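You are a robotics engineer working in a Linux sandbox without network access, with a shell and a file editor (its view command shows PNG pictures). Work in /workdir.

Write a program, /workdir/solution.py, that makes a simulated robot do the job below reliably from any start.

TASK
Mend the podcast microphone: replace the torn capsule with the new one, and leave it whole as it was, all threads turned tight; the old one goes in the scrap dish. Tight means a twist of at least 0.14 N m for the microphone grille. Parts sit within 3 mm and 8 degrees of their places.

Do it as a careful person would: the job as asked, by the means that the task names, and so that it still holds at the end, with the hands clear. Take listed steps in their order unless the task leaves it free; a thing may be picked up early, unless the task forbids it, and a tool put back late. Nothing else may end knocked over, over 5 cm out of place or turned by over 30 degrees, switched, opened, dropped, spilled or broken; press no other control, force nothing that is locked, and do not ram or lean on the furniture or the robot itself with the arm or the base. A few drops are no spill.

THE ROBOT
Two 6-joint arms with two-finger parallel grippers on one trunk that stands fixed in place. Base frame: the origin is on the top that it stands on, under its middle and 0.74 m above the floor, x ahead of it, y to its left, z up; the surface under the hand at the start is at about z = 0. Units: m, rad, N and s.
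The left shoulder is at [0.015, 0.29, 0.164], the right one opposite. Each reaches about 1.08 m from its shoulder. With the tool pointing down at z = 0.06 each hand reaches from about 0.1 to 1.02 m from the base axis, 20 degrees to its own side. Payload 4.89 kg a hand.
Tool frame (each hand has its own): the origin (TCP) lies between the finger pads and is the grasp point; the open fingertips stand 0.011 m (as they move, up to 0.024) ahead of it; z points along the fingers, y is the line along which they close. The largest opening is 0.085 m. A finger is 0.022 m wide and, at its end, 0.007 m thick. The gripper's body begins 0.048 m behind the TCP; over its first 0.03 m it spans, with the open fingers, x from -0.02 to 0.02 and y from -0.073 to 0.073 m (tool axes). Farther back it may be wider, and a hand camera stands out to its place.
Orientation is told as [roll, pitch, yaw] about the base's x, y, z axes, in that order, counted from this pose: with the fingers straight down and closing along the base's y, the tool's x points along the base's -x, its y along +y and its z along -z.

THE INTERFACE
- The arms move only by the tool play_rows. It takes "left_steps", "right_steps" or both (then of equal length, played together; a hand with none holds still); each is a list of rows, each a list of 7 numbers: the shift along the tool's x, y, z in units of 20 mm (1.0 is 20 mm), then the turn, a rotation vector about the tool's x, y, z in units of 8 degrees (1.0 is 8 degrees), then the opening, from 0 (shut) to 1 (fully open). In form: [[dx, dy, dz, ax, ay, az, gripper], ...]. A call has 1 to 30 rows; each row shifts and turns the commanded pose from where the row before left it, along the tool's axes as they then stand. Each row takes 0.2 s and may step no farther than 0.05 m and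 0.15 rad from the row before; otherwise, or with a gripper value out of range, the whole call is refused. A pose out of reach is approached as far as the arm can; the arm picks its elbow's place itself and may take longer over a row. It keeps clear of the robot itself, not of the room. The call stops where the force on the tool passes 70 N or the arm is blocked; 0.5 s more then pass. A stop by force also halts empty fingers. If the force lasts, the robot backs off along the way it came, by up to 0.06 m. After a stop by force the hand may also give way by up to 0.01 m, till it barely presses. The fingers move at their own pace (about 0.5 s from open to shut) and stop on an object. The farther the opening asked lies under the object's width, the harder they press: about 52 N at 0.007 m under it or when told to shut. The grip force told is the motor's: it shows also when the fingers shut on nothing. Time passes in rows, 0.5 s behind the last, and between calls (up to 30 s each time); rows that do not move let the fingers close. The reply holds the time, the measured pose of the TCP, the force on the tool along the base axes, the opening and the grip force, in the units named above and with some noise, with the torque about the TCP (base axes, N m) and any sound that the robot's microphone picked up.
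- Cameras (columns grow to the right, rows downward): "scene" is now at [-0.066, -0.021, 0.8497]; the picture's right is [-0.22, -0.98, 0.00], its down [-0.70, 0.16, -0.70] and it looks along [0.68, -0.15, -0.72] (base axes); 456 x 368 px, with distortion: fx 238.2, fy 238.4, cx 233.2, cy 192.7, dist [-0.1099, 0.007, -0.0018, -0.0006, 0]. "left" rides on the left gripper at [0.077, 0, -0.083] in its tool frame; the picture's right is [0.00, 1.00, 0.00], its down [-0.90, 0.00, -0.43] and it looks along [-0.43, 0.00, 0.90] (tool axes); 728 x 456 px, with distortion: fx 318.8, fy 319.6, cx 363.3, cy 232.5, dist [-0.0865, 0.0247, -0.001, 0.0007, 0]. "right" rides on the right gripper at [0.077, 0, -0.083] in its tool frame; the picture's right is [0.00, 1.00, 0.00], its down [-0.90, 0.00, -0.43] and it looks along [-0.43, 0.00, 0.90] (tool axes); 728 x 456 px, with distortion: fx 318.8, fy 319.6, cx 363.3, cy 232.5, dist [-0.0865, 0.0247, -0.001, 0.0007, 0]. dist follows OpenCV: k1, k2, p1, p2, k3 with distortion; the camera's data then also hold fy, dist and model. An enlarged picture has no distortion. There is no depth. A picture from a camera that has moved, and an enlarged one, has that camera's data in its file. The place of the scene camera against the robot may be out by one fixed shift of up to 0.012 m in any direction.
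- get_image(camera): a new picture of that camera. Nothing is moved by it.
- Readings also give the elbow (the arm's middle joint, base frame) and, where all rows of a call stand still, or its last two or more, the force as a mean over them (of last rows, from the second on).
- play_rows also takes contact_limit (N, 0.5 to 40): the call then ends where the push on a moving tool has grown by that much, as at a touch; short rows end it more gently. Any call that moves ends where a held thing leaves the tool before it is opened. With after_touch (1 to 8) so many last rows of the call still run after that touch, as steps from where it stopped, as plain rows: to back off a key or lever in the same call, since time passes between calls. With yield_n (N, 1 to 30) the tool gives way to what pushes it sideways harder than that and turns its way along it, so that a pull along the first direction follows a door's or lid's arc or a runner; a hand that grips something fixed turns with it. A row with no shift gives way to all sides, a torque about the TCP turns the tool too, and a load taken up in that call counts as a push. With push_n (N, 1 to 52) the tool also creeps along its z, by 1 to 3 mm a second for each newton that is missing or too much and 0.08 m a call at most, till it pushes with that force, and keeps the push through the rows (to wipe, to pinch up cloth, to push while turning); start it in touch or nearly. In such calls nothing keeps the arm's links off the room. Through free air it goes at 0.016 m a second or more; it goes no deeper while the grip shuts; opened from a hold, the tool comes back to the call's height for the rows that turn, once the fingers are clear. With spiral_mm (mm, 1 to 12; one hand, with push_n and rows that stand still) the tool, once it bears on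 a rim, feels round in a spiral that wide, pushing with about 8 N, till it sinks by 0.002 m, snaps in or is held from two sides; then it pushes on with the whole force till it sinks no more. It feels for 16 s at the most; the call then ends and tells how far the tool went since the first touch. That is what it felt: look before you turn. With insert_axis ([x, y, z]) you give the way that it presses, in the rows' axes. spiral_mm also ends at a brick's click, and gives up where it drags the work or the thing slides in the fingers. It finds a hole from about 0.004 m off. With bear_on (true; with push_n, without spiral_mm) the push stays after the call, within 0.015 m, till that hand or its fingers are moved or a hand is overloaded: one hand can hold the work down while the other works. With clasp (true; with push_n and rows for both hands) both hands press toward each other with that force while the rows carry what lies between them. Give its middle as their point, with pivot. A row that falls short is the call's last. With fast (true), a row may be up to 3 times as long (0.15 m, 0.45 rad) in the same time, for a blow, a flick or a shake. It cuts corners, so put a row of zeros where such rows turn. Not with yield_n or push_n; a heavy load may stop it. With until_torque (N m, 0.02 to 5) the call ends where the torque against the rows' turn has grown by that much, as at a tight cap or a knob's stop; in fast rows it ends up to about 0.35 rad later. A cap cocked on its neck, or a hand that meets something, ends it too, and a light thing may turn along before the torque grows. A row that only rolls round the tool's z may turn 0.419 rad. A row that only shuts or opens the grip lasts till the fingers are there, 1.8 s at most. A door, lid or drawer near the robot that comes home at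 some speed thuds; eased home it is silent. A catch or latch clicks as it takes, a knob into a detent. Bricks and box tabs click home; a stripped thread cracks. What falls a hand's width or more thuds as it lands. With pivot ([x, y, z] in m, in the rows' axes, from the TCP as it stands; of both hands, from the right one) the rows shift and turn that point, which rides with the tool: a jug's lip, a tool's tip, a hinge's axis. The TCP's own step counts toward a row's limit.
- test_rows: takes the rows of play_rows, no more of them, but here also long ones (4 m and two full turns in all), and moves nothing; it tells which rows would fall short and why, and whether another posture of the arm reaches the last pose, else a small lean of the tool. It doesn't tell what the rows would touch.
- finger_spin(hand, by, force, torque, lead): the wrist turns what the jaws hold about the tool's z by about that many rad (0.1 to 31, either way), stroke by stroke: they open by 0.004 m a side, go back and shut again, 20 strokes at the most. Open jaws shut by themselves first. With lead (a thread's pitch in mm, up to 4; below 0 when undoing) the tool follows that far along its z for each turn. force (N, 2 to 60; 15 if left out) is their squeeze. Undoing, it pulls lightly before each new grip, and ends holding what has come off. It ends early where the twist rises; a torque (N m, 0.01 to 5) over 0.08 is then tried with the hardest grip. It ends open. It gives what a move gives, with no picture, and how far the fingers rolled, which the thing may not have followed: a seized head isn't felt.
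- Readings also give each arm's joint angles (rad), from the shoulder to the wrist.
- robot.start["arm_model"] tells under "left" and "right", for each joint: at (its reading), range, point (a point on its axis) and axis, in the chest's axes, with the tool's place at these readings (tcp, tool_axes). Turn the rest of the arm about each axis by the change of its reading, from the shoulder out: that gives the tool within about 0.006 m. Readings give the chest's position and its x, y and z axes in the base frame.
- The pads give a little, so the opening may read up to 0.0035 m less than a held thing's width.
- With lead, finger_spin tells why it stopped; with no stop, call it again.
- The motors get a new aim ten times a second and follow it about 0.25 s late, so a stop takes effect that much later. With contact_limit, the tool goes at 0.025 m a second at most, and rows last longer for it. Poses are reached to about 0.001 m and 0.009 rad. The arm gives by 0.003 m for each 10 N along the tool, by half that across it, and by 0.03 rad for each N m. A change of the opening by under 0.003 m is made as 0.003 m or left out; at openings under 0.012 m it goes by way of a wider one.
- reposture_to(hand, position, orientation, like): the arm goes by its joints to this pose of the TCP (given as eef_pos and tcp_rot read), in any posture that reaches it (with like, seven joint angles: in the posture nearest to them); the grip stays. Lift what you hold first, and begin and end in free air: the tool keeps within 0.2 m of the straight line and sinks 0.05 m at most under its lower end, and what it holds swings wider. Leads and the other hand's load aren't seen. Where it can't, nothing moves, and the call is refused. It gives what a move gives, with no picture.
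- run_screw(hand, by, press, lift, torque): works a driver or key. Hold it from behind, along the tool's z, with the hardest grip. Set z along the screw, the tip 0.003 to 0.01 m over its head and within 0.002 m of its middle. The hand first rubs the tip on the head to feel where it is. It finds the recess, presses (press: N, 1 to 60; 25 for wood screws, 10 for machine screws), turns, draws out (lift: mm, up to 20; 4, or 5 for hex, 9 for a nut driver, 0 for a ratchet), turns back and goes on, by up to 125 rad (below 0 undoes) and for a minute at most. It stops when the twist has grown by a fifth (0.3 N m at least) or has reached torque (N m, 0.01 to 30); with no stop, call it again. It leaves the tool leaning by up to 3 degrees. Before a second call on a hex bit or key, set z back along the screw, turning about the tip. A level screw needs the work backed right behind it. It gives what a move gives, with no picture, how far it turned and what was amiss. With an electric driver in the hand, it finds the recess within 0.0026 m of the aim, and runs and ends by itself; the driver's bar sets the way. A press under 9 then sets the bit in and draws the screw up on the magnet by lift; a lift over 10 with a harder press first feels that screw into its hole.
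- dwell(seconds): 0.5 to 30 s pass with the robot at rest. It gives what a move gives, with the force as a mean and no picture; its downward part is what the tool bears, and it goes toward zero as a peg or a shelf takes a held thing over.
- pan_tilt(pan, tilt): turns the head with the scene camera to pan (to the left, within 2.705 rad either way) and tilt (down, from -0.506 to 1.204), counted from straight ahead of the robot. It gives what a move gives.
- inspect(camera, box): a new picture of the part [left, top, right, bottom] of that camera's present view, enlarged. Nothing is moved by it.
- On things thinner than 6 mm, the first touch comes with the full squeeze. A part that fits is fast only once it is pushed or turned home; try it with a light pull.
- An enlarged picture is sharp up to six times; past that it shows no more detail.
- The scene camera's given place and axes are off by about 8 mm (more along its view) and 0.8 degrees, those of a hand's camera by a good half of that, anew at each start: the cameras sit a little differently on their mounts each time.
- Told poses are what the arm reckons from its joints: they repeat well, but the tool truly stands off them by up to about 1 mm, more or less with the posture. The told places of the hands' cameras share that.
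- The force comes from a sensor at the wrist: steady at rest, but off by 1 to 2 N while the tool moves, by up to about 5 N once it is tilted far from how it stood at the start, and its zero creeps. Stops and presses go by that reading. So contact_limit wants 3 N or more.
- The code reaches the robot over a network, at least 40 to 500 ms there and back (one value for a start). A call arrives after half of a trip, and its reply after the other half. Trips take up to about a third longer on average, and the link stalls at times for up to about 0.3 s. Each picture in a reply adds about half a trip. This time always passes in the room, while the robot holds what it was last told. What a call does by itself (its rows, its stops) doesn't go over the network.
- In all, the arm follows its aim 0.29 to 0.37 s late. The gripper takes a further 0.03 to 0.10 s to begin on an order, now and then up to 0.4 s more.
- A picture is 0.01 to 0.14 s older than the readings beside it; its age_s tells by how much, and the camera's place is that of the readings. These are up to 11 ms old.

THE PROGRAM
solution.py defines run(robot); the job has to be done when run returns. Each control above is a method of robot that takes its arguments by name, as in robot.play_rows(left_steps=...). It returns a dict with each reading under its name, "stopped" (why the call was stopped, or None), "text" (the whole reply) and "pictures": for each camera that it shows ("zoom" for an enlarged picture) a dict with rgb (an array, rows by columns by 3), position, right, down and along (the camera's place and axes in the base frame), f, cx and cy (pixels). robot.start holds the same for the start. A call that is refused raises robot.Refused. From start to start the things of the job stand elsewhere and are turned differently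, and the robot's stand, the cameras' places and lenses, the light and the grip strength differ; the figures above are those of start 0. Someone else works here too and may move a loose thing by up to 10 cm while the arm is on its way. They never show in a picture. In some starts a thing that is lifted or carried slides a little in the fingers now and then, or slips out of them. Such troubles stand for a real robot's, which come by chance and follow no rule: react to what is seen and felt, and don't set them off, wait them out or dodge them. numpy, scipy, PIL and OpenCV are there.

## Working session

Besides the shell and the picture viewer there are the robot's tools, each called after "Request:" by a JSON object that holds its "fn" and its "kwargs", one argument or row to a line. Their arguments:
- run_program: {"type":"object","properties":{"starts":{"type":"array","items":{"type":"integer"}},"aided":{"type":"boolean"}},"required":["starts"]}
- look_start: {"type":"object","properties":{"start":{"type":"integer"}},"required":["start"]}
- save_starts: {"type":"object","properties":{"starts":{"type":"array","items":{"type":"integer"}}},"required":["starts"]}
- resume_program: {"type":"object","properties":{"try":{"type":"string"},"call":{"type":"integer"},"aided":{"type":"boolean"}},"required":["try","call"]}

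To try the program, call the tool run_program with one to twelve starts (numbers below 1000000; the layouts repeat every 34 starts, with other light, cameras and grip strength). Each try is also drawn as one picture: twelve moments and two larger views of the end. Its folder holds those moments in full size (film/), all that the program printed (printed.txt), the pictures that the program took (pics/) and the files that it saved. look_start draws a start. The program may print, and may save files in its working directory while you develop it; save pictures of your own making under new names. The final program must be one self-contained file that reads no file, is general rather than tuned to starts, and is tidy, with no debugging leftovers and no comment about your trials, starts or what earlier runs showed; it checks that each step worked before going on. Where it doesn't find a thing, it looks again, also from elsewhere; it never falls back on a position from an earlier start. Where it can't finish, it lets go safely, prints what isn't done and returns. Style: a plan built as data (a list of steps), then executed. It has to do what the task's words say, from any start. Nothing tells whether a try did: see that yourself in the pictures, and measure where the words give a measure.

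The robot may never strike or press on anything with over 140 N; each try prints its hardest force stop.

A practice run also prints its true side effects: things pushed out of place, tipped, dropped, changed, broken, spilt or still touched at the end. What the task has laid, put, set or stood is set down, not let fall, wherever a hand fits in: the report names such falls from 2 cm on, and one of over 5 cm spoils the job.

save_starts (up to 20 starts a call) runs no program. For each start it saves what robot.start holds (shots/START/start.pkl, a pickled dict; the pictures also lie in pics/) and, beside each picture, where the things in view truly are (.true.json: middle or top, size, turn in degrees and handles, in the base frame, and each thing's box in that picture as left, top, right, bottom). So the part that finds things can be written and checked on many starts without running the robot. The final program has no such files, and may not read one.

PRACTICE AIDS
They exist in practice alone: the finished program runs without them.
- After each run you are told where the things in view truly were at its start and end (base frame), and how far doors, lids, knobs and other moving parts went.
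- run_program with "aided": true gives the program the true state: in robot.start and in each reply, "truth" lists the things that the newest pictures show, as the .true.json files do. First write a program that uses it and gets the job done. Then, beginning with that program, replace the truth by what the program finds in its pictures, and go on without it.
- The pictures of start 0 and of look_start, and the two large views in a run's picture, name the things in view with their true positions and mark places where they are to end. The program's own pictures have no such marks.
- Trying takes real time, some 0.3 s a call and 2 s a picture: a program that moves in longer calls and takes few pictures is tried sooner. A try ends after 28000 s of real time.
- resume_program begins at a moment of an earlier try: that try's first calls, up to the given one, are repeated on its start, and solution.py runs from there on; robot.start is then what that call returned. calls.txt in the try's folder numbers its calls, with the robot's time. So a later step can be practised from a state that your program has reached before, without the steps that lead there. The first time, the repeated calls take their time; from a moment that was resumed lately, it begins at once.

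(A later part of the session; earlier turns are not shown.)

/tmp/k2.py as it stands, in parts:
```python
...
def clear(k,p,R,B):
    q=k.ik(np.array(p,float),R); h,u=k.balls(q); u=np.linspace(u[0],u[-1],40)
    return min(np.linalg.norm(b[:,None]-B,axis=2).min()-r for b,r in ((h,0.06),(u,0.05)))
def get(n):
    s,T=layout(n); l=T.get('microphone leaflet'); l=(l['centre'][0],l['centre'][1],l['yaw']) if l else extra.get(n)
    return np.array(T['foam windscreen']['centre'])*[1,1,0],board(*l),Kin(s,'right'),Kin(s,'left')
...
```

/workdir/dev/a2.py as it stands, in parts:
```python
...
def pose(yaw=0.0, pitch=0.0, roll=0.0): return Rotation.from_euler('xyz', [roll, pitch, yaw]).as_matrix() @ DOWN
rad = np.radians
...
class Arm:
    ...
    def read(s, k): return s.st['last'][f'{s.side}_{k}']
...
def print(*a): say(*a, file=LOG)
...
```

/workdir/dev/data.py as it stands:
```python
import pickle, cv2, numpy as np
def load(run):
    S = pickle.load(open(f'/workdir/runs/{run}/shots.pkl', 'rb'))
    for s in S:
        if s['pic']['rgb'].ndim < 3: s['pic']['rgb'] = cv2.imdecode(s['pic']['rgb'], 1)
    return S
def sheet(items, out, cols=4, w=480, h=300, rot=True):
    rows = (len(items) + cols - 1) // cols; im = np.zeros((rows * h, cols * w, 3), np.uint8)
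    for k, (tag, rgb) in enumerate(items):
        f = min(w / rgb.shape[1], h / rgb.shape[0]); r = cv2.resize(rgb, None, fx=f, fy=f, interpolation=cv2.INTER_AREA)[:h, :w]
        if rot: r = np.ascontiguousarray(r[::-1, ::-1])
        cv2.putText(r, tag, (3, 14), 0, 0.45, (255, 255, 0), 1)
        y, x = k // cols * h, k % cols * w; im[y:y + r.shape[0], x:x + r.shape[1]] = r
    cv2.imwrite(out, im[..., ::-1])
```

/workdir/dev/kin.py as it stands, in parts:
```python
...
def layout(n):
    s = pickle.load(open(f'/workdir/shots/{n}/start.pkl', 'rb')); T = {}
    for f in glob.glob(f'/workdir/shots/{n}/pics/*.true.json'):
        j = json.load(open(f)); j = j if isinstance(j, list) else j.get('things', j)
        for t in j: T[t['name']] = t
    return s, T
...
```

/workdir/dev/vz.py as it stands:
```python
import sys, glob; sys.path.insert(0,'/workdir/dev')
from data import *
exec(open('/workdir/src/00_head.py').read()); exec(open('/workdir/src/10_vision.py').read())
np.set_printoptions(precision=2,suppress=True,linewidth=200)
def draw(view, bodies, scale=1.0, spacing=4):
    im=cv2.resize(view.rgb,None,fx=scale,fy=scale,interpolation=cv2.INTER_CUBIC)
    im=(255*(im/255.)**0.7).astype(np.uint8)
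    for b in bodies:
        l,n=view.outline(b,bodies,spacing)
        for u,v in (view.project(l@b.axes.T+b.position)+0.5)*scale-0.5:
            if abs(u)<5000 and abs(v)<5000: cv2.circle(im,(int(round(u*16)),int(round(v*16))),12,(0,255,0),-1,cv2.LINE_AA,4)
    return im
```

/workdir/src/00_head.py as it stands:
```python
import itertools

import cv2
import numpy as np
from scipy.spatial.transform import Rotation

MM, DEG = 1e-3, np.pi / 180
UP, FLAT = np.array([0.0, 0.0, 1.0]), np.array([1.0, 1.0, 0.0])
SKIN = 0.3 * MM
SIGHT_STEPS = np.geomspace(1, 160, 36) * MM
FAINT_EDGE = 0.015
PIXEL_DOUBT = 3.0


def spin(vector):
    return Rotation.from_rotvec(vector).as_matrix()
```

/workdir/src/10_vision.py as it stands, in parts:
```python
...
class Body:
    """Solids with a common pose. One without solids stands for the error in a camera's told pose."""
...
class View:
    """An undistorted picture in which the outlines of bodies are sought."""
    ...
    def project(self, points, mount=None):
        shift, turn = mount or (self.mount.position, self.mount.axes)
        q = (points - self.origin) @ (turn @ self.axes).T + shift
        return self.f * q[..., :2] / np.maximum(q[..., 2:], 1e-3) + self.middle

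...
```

View /tmp/s.png

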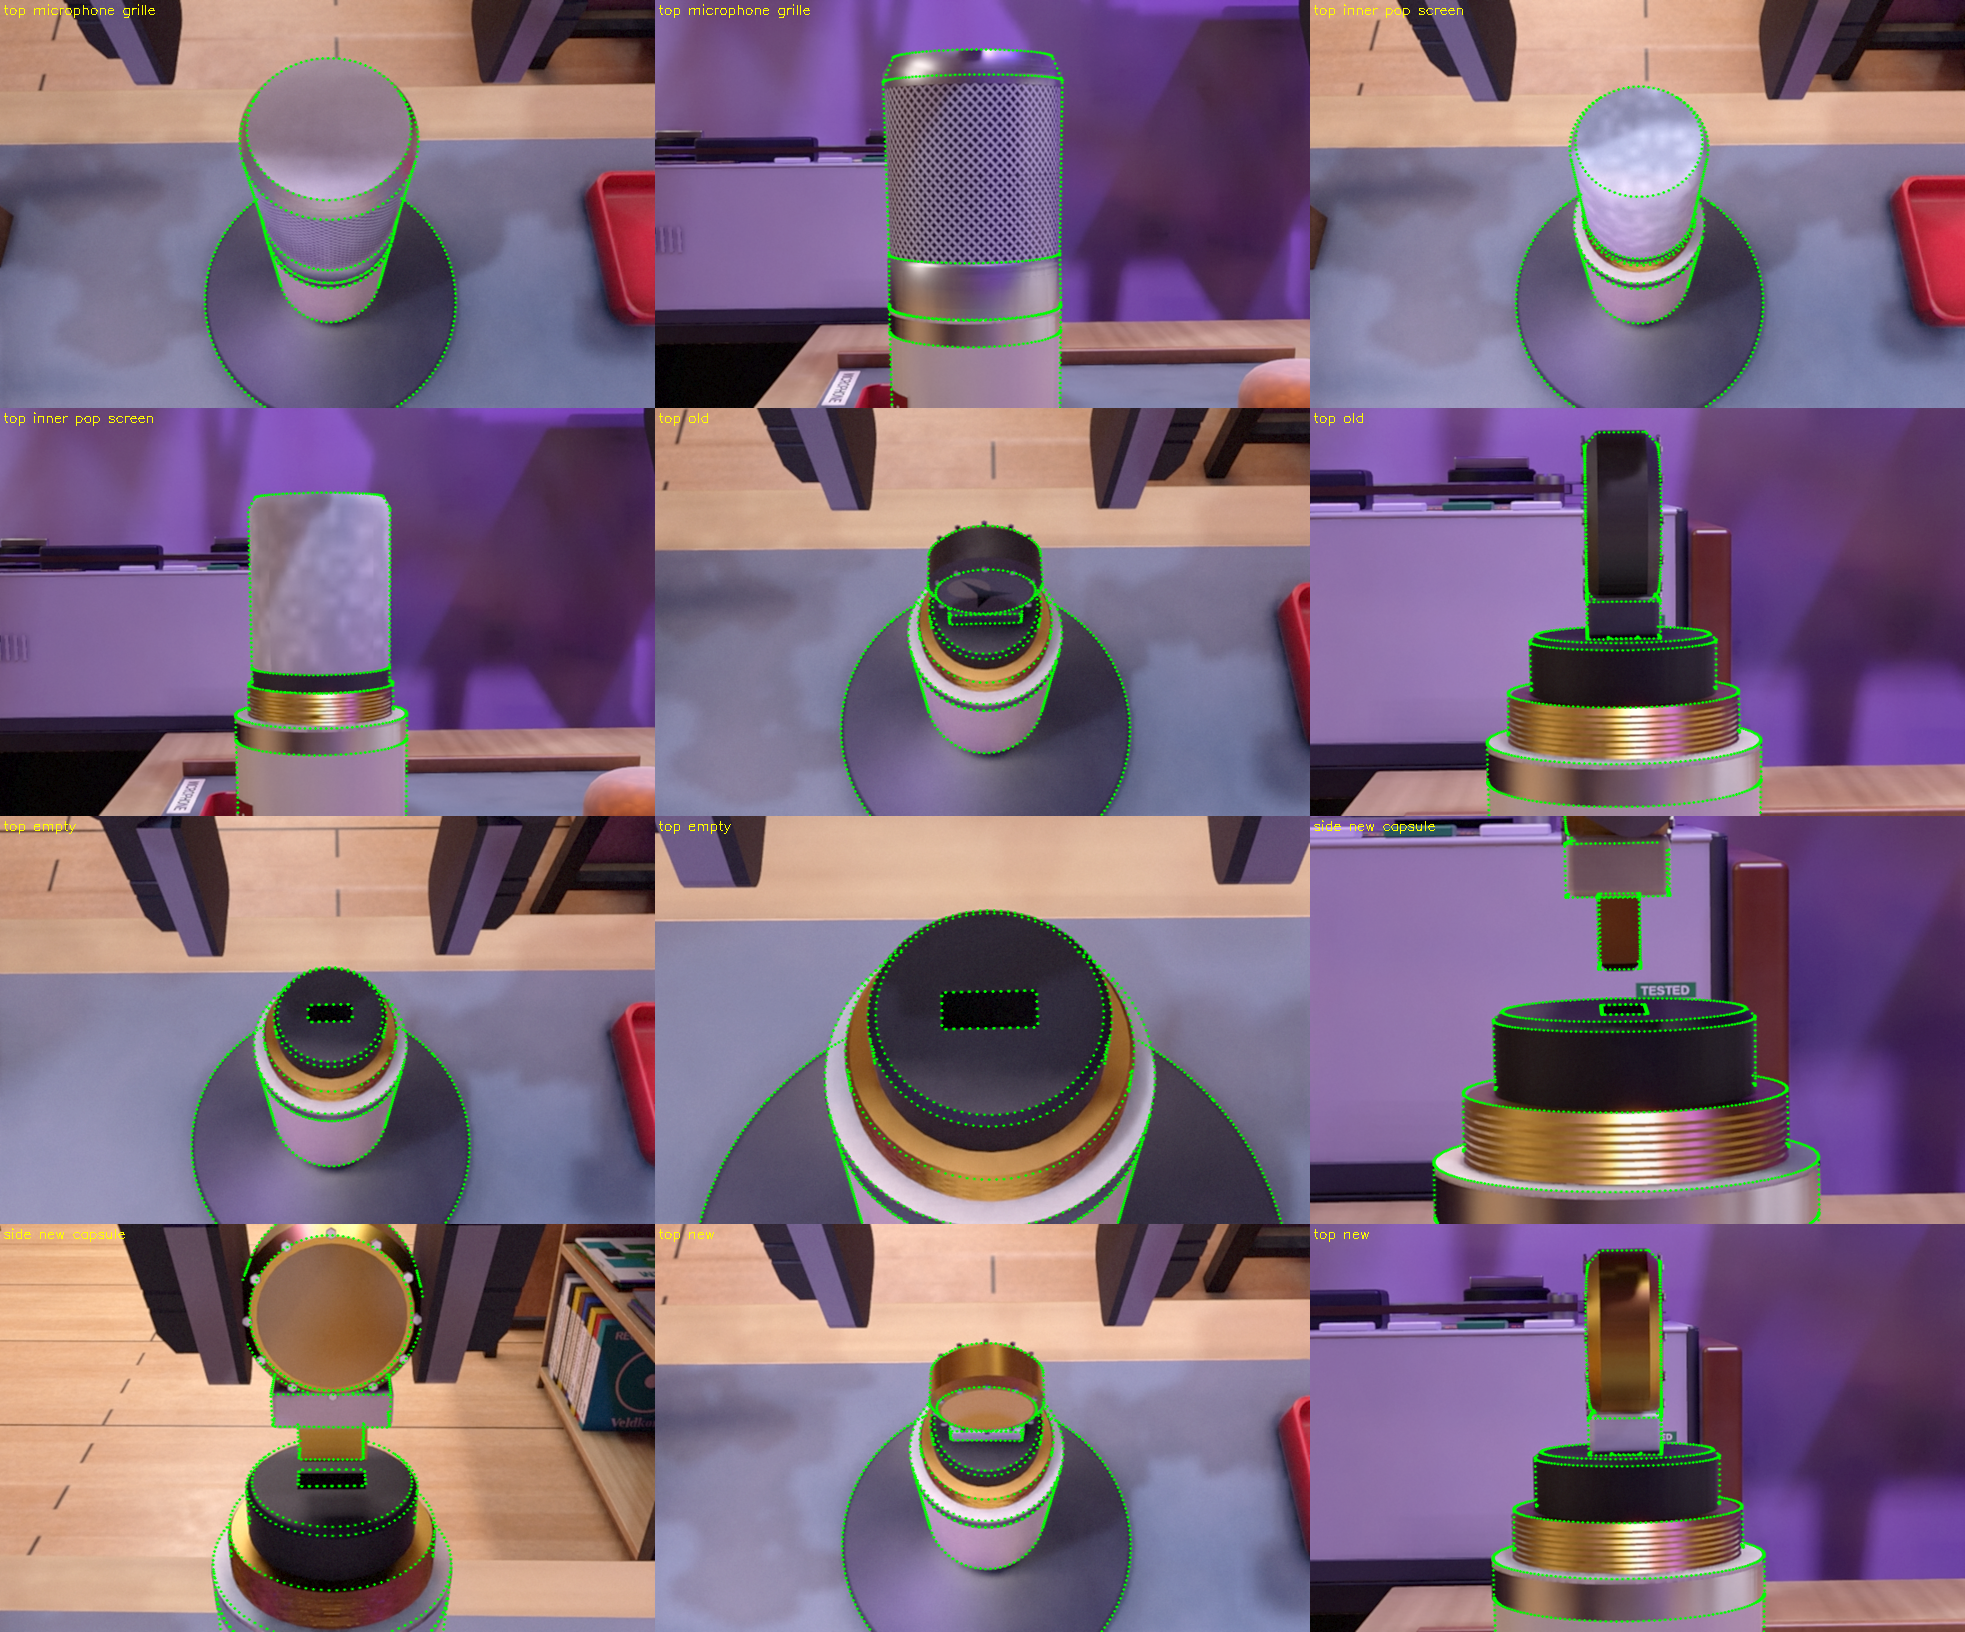

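```bash
cd /workdir; python /tmp/k2.py 2>&1 | head -16; python - <<'EOF'
import sys; sys.path.insert(0,'/workdir/dev')
from kin import *
for n in range(34):
    s,T=layout(n); print(n,np.round(s['right_eef_pos'],2),np.round(s['right_tcp_rot'],1),np.round(s['left_eef_pos'],2),np.round(s['left_tcp_rot'],1),T['foam windscreen']['centre'][:2]) if n%3==0 else 0
print([k for k in s if 'right' not in k and 'left' not in k], s['pictures']['right'].keys())
EOF
```

```text
dish: rows lean, cols azimuth of the wrist 90..180
0 [-0.045 -0.045 -0.045 -0.045 -0.045 -0.045 -0.045]
20 [-0.035 -0.033 -0.032 -0.033 -0.035 -0.04  -0.044]
30 [-0.031 -0.028 -0.028 -0.03  -0.035 -0.041 -0.045]
40 [-0.03  -0.025 -0.025 -0.03  -0.038 -0.044 -0.045]
50 [-0.031 -0.026 -0.028 -0.035 -0.043 -0.048 -0.045]
60 [-0.035 -0.028 -0.034 -0.043 -0.045 -0.045 -0.046]
capsule
0 [-0.022 -0.022 -0.022 -0.022 -0.022]
15 [-0.013 -0.007 -0.005 -0.007 -0.01 ]
20 [-0.014 -0.003 -0.002 -0.003 -0.009]
25 [-0.015  0.     0.001 -0.001 -0.009]
30 [-0.018  0.003  0.003 -0.001 -0.01 ]
40 [-0.027  0.005  0.004 -0.002 -0.014]
mic [np.float64(0.003), np.float64(0.01), np.float64(0.011)] leaning 0.02
park rows dx, cols dy -0.15..0.2
0 [ 0.56 -0.26  0.35] [0. 0. 0.] [0.45 0.14 0.4 ] [0. 0. 0.] [0.59, -0.065]
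3 [ 0.51 -0.24  0.42] [0. 0. 0.] [0.51 0.24 0.33] [-0.  0.  0.] [0.59, -0.015]
6 [ 0.31 -0.24  0.41] [0. 0. 0.] [0.46 0.13 0.4 ] [ 0.  0. -0.] [0.59, -0.115]
9 [ 0.49 -0.27  0.36] [0. 0. 0.] [0.51 0.23 0.39] [0. 0. 0.] [0.59, -0.015]
12 [ 0.53 -0.17  0.37] [0. 0. 0.] [0.52 0.21 0.36] [0. 0. 0.] [0.59, 0.035]
15 [ 0.52 -0.22  0.41] [0. 0. 0.] [0.52 0.22 0.4 ] [0. 0. 0.] [0.59, -0.015]
18 [ 0.47 -0.3   0.41] [0. 0. 0.] [0.46 0.13 0.42] [0. 0. 0.] [0.59, -0.065]
21 [ 0.51 -0.24  0.42] [-0.  0.  0.] [0.52 0.2  0.38] [0. 0. 0.] [0.59, -0.015]
24 [ 0.47 -0.31  0.37] [ 0. -0.  0.] [0.45 0.14 0.41] [-0.  0.  0.] [0.54, -0.065]
27 [ 0.44 -0.35  0.39] [ 0. -0.  0.] [0.47 0.08 0.39] [0. 0. 0.] [0.59, -0.115]
30 [ 0.44 -0.18  0.43] [ 0. -0.  0.] [0.53 0.17 0.35] [0. 0. 0.] [0.59, -0.015]
33 [ 0.5  -0.26  0.39] [0. 0. 0.] [0.51 0.23 0.35] [ 0. -0.  0.] [0.59, -0.015]
['stopped', 'text', 'time', 'chest position', 'chest axes', 'head pan, tilt', 'pictures', 'arm_model'] dict_keys(['position', 'right', 'down', 'along', 'f', 'cx', 'cy', 'fy', 'dist', 'model', 'age_s', 'rgb'])
```

```bash
cd /workdir; for n in 5 11 40; do echo == $n; grep -E "^(screwed|tight|unscrew|microphone grille on|touch|push|tug|eased|pull|inner pop screen on)" runs/019_start$n/log.txt | sed -E 's/ r \[[-0-9.]+, [-0-9.]+, /  z/; s/\[[-0-9.]+, [-0-9.]+, ([-0-9.]+)\]/\1/g' | cut -c1-110 | grep -v "^pull.*w 0.05"; done; python -c "
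import pickle;s=pickle.load(open('/workdir/shots/0/start.pkl','rb'));print(s['arm_model']['right']['range'])"
```

```text
== 5
unscrew t95.0  z0.1661] 3.06 F -4.6 T -0.02 w 0.0473 g 22.7  
unscrew t108.2  z0.1672] 3.054 F -5.0 T -0.02 w 0.0473 g 22.5  
unscrew t121.6  z0.169] 3.054 F -5.2 T 0.0 w 0.0473 g 21.5  
unscrew t134.9  z0.172] 3.054 F -1.1 T -0.01 w 0.0473 g 22.0  
pull t196.7  z0.1676] 0.014 F -8.8 T 0.0 w 0.0288 g 45.6  
pull t198.4  z0.1677] 0.016 F -19.3 T 0.02 w 0.0288 g 45.9  
pull t200.1  z0.1797] 0.016 F -3.9 T 0.0 w 0.0288 g 45.7 pop 
touch t266.5  z0.1699] 0.017 F 1.3 T 0.1 w 0.0288 g 45.8  row 5 (right hand): the force on the tool changed by
push t268.9  z0.1698] 0.017 F 6.0 T 0.09 w 0.0288 g 46.5  
push t270.7  z0.1697] 0.016 F 11.8 T 0.08 w 0.0288 g 45.5  
push t272.5  z0.1696] 0.014 F 17.5 T 0.06 w 0.0288 g 45.7  
push t274.2  z0.1695] 0.015 F 22.9 T 0.07 w 0.0288 g 45.9  
push t275.9  z0.1682] 0.014 F 26.7 T 0.05 w 0.0288 g 46.3 snap 
eased t277.7  z0.1683] 0.016 F 0.2 T -0.01 w 0.0288 g 45.7  
tug t279.4  z0.1683] 0.014 F -7.6 T -0.07 w 0.0288 g 46.2  
inner pop screen on t310.6  z0.1662] -0.002 F 0.6 T 0.0 w 0.0384 g 18.1  row 13 (right hand): the force on the
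microphone grille on t340.4  z0.1672] -0.004 F 0.8 T 0.0 w 0.0468 g 21.4  row 15 (right hand): the force on th
screwed t345.6  z0.167] -2.449 F -0.6 T 0.05 w 0.0468 g 20.9  
screwed t362.6  z0.1668] -2.445 F -0.1 T 0.04 w 0.0473 g 26.9  
screwed t379.1  z0.1665] -2.45 F 0.0 T 0.04 w 0.0477 g 27.1  
screwed t396.5  z0.1663] -2.405 F 0.1 T -0.14 w 0.0477 g 26.9  row 19 (right hand): the torque grew by the amo
tight t403.9  z0.1665] -0.443 F 0.0 T 0.17 w 0.0477 g 27.1  
tight t405.6  z0.1665] -0.49 F -0.0 T 0.18 w 0.0477 g 26.9  
tight t407.4  z0.1664] -0.543 F 0.0 T 0.23 w 0.0477 g 26.9  
eased t436.6  z0.218] -0.002 F 0.2 T 0.0 w 0.0565 g 1.2  
== 11
unscrew t84.9  z0.166] 3.052 F -6.0 T 0.05 w 0.0472 g 25.3  
unscrew t96.7  z0.1673] 3.053 F -4.4 T 0.0 w 0.0472 g 25.1  
unscrew t108.9  z0.1689] 3.054 F -4.7 T 0.06 w 0.0472 g 25.1  
unscrew t120.6  z0.172] 3.052 F -1.0 T 0.03 w 0.0472 g 25.0  
pull t175.2  z0.1682] -0.002 F -8.0 T 0.04 w 0.0288 g 43.8  
pull t176.8  z0.1682] -0.004 F -18.2 T 0.01 w 0.0288 g 43.8  
pull t178.4  z0.1802] -0.001 F -0.2 T 0.0 w 0.0288 g 44.0 pop 
touch t235.4  z0.1694] 0.0 F 1.7 T 0.1 w 0.0288 g 43.9  row 5 (right hand): the force on the tool changed by a
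push t237.4  z0.1691] 0.0 F 6.2 T 0.09 w 0.0288 g 43.9  
push t238.9  z0.1689] -0.002 F 12.2 T 0.11 w 0.0288 g 44.1  
push t240.5  z0.1687] -0.002 F 16.6 T 0.1 w 0.0288 g 44.1  
push t242.1  z0.1676] -0.002 F 20.8 T 0.14 w 0.0288 g 44.0 snap 
eased t243.7  z0.1676] 0.0 F 0.6 T 0.12 w 0.0288 g 44.1  
tug t245.3  z0.1677] 0.002 F -3.9 T 0.13 w 0.0288 g 43.8  
inner pop screen on t272.1  z0.1665] 0.002 F 1.5 T 0.02 w 0.038 g 21.0  row 13 (right hand): the force on the 
microphone grille on t296.6  z0.1685] 0.002 F 1.5 T 0.04 w 0.0472 g 25.3  row 15 (right hand): the force on th
screwed t301.2  z0.1682] -2.449 F -0.5 T 0.07 w 0.0472 g 25.3  
screwed t319.4  z0.1667] -2.447 F -0.1 T 0.04 w 0.0468 g 29.4  
screwed t335.2  z0.1665] -2.448 F -0.1 T 0.06 w 0.0475 g 33.5  
screwed t352.4  z0.1669] -2.389 F 0.0 T -0.09 w 0.0475 g 34.3  row 19 (right hand): the torque grew by the amo
tight t358.7  z0.167] -0.421 F 0.3 T 0.16 w 0.0475 g 34.2  
tight t360.2  z0.167] -0.468 F 0.2 T 0.22 w 0.0475 g 34.3  
tight t361.8  z0.167] -0.522 F -0.2 T 0.23 w 0.0475 g 35.0  
eased t386.0  z0.2187] 0.002 F 0.4 T 0.02 w 0.0563 g 1.2  
== 40
unscrew t102.0  z0.1665] 3.046 F -4.9 T 0.02 w 0.0472 g 26.7  
unscrew t115.6  z0.1677] 3.042 F -5.4 T 0.01 w 0.0472 g 26.6  
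unscrew t130.2  z0.1687] 3.045 F -8.1 T 0.02 w 0.0472 g 27.0  
unscrew t144.7  z0.1723] 3.042 F -0.9 T 0.0 w 0.0472 g 26.7  
pull t206.1  z0.1682] 0.028 F -9.8 T 0.0 w 0.0288 g 45.1  
pull t207.7  z0.1683] 0.028 F -22.5 T 0.0 w 0.0288 g 44.6  
pull t209.4  z0.1798] 0.028 F -0.2 T -0.01 w 0.0288 g 44.7 pop 
touch t275.7  z0.1695] 0.035 F 0.6 T 0.04 w 0.0288 g 44.2  row 5 (right hand): the force on the tool changed b
push t278.2  z0.1694] 0.035 F 5.3 T 0.05 w 0.0288 g 44.5  
push t279.9  z0.1693] 0.035 F 11.4 T 0.04 w 0.0288 g 45.1  
push t281.5  z0.1692] 0.035 F 17.4 T 0.06 w 0.0288 g 44.3  
push t283.2  z0.1691] 0.035 F 22.6 T 0.04 w 0.0288 g 45.2  
push t284.9  z0.169] 0.035 F 26.6 T 0.04 w 0.0288 g 44.9  
push t286.7  z0.1675] 0.031 F 30.5 T -0.03 w 0.0288 g 44.3 snap 
eased t288.4  z0.1676] 0.033 F -2.3 T -0.06 w 0.0288 g 44.4  
tug t290.0  z0.1676] 0.031 F -10.0 T -0.12 w 0.0288 g 44.1  
inner pop screen on t324.4  z0.1666] -0.004 F 0.9 T -0.01 w 0.0384 g 25.6  row 13 (right hand): the force on t
microphone grille on t351.0  z0.1682] 0.003 F 1.4 T -0.02 w 0.0472 g 30.0  row 15 (right hand): the force on t
screwed t356.1  z0.1677] -2.451 F -2.2 T 0.03 w 0.0472 g 29.4  
screwed t373.7  z0.1672] -2.454 F -2.9 T -0.03 w 0.0472 g 42.9  
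screwed t392.6  z0.1661] -2.445 F 0.2 T -0.03 w 0.0477 g 43.3  
screwed t412.9  z0.1668] -2.347 F -0.8 T -0.11 w 0.0477 g 43.9  row 19 (right hand): the torque grew by the am
tight t419.9  z0.1669] -0.391 F -0.2 T 0.13 w 0.0477 g 43.5  
tight t421.6  z0.1669] -0.439 F -0.1 T 0.17 w 0.0477 g 43.4  
tight t423.4  z0.1668] -0.492 F -0.5 T 0.16 w 0.0477 g 42.8  
tight t425.1  z0.1668] -0.541 F -0.4 T 0.21 w 0.0477 g 43.6  
tight t426.8  z0.1668] -0.585 F -0.1 T 0.21 w 0.0477 g 42.6  
tight t428.5  z0.1668] -0.641 F -0.3 T 0.24 w 0.0477 g 43.6  
eased t456.3  z0.2182] 0.007 F -0.1 T -0.01 w 0.0568 g 1.1  
[[-2.96706, 2.96706], [-1.65806, 1.95477], [0.0, 0.0], [0.03491, 2.86234], [-1.15192, 4.76475], [-2.96706, 2.96706], [-3.05433, 3.05433]]
```

```bash
cd /workdir; cat > /tmp/t2.py <<'EOF'
exec(open('/workdir/dev/vz.py').read())
for r in sorted(glob.glob('/workdir/runs/019_*'))+sorted(glob.glob('/workdir/runs/012_start[23]*')):
    S=load(r.split('/')[-1]); s=S[0]; v=View(s['pic'],Body()); k=s['known']; M=np.array(k['foam windscreen']['centre'])*FLAT
    def col(P):
        u=v.project(np.array(P)).round().astype(int); t=v.tones[u[:,1].clip(0,455),u[:,0].clip(0,727)]; return t
    g=lambda c,a,b:[c+[x,y,0] for x in np.linspace(-a,a,7) for y in np.linspace(-b,b,7)]
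    out=[]
    for P in (g(M+[0.02,-0.19,0.014],.02,.03),g(M+[0,0,0.196],.015,.015),g(M+[-0.14,0,0.01],.04,.15),g(M+[0.11,0,0],.003,.15)):
        t=col(P); rg=t[:,0]-t[:,1]; rb=t[:,0]-t[:,2]; out.append('rg %5.2f..%5.2f rb %5.2f..%5.2f'%(rg.min(),rg.max(),rb.min(),rb.max()))
    print(r[-7:],' | '.join(out))
S=load('019_start40')
sheet([(str(i)+S[i]['tag'],S[i]['pic']['rgb']) for i in (21,22,23)],'/tmp/s.png',3,600,376)
EOF
python /tmp/t2.py; cat > /tmp/k3.py <<'EOF'
exec(open('/tmp/k2.py').read().split("if __name__")[0])
L=[get(n) for n in (6,23,17,29,7)]
for y in (0,0.04,0.08,0.12,0.16,0.2):
    print(y,np.array([min(clear(kr,M+[0,y,z],pose(0,rad(-30)),B) for M,B,kr,kl in L) for z in (0.06,0.1,0.14,0.18,0.22,0.26,0.3)]), np.array([min(clear(kr,M+[0,y,z],pose(),B) for M,B,kr,kl in L) for z in (0.18,0.25,0.33)]))
EOF
python /tmp/k3.py
```

```text
_start0 rg  0.82.. 1.53 rb  0.62.. 1.18 | rg  0.19.. 0.68 rb  0.30.. 1.18 | rg -0.14..-0.06 rb -0.48..-0.34 | rg  0.16.. 0.21 rb  0.32.. 0.41
start10 rg  0.95.. 1.65 rb  0.81.. 1.33 | rg  0.54.. 0.75 rb  0.56.. 1.25 | rg -0.05.. 0.02 rb -0.36..-0.24 | rg  0.22.. 0.58 rb  0.38.. 0.70
start11 rg  1.26.. 1.65 rb  1.05.. 1.40 | rg  0.65.. 0.77 rb  0.89.. 1.23 | rg -0.06.. 0.05 rb -0.38..-0.23 | rg  0.23.. 0.70 rb  0.43.. 1.07
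start12 rg  0.92.. 1.56 rb  0.71.. 1.19 | rg  0.40.. 0.69 rb  0.33.. 1.12 | rg -0.11..-0.03 rb -0.47..-0.35 | rg  0.16.. 0.45 rb  0.27.. 0.45
start24 rg  0.95.. 1.61 rb  0.82.. 1.33 | rg  0.37.. 0.74 rb  0.45.. 1.23 | rg -0.10..-0.02 rb -0.45..-0.31 | rg  0.21.. 0.64 rb  0.39.. 0.80
_start4 rg  1.24.. 1.59 rb  0.98.. 1.28 | rg  0.45.. 0.82 rb  0.36.. 1.17 | rg -0.10..-0.00 rb -0.52..-0.40 | rg  0.20.. 0.72 rb  0.35.. 1.02
start40 rg  1.08.. 1.67 rb  0.97.. 1.41 | rg  0.33.. 0.81 rb  0.43.. 1.36 | rg -0.07.. 0.02 rb -0.41..-0.25 | rg  0.25.. 0.78 rb  0.43.. 1.09
_start5 rg  1.03.. 1.66 rb  0.86.. 1.33 | rg  0.45.. 0.78 rb  0.42.. 1.25 | rg -0.04.. 0.04 rb -0.37..-0.23 | rg  0.25.. 0.54 rb  0.39.. 0.57
start57 rg  1.09.. 1.64 rb  0.94.. 1.39 | rg  0.34.. 0.76 rb  0.40.. 1.25 | rg -0.10..-0.01 rb -0.44..-0.31 | rg  0.23.. 0.60 rb  0.38.. 0.72
_start7 rg  1.13.. 1.59 rb  0.88.. 1.26 | rg  0.58.. 0.74 rb  0.69.. 1.22 | rg -0.14..-0.03 rb -0.47..-0.32 | rg  0.18.. 0.61 rb  0.36.. 0.85
_start8 rg  1.13.. 1.60 rb  0.99.. 1.40 | rg  0.55.. 0.77 rb  0.59.. 1.29 | rg -0.08.. 0.02 rb -0.39..-0.24 | rg  0.24.. 0.60 rb  0.44.. 0.74
_start9 rg  0.91.. 1.57 rb  0.75.. 1.21 | rg  0.47.. 0.65 rb  0.46.. 1.12 | rg -0.11..-0.04 rb -0.42..-0.28 | rg  0.13.. 0.55 rb  0.29.. 0.68
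0 [0.001 0.011 0.019 0.027 0.032 0.036 0.04 ] [0.004 0.01  0.011]
0.04 [0.007 0.016 0.023 0.029 0.035 0.039 0.042] [0.006 0.011 0.012]
0.08 [0.01  0.018 0.025 0.032 0.036 0.04  0.043] [0.007 0.012 0.013]
0.12 [0.012 0.02  0.027 0.032 0.037 0.041 0.043] [0.007 0.011 0.011]
0.16 [0.013 0.021 0.027 0.033 0.037 0.04  0.043] [0.005 0.008 0.007]
0.2 [0.013 0.02  0.026 0.032 0.036 0.039 0.041] [ 0.002  0.004 -0.017]Traceback (most recent call last):
  File "/tmp/t2.py", line 3, in <module>
    S=load(r.split('/')[-1]); s=S[0]; v=View(s['pic'],Body()); k=s['known']; M=np.array(k['foam windscreen']['centre'])*FLAT
                                                                 ~^^^^^^^^^
KeyError: 'known'
```

View /tmp/s.png

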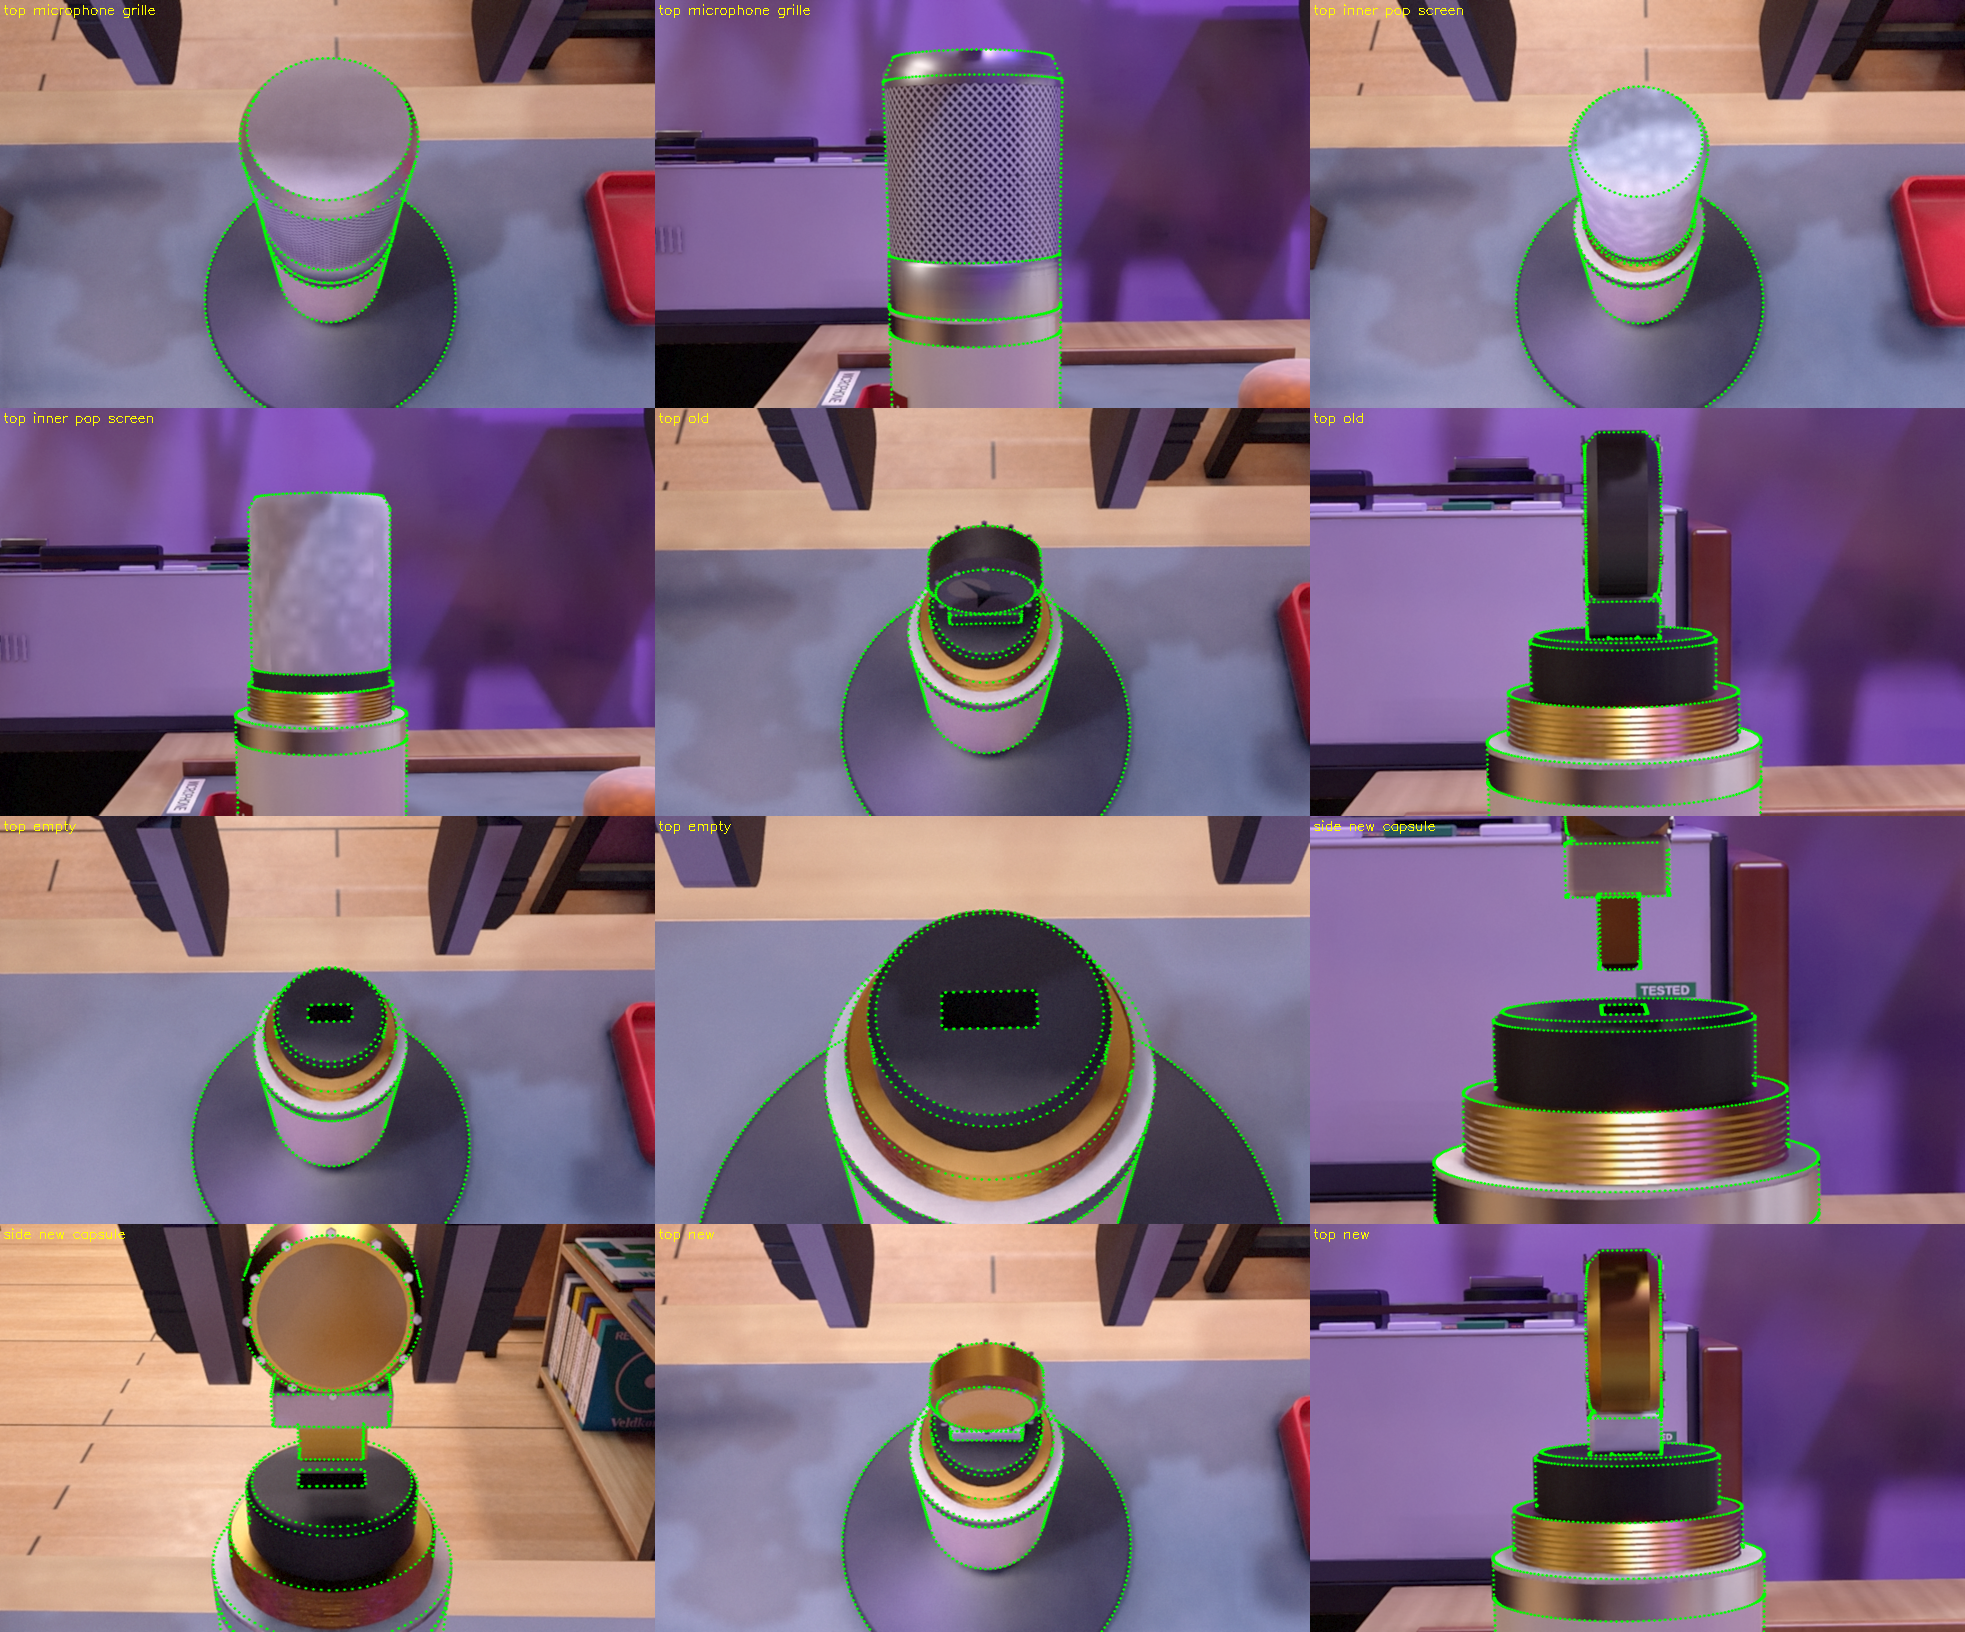

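```bash
cd /workdir; cat > /tmp/v.py <<'EOF'
import sys; sys.path.insert(0,'/workdir/dev')
from data import *
S=load('019_start40')
sheet([(str(i)+S[i]['tag'],S[i]['pic']['rgb']) for i in (21,22,23)],'/tmp/s.png',3,500,313)
EOF
python /tmp/v.py; cat > /tmp/k3.py <<'EOF'
exec(open('/tmp/k2.py').read().split("if __name__")[0])
L=[get(n) for n in (6,23,17,29,7,27,24)]
for x in (0,-0.04,-0.08,-0.14,-0.2):
    print(x,np.array([min(clear(kr,M+[x,y,z],pose(),B) for M,B,kr,kl in L) for y in (-0.1,0,0.1) for z in (0.12,0.25,0.36)]))
EOF
python /tmp/k3.py
```

```text
0 [-0.013 -0.001  0.002 -0.002  0.01   0.011  0.001  0.011  0.011]
-0.04 [-0.004  0.01   0.013  0.009  0.021  0.023  0.013  0.024  0.024]
-0.08 [0.006 0.02  0.023 0.02  0.033 0.035 0.025 0.035 0.037]
-0.14 [0.022 0.035 0.037 0.037 0.049 0.051 0.041 0.052 0.054]
-0.2 [0.038 0.047 0.047 0.053 0.063 0.063 0.057 0.067 0.069]
```

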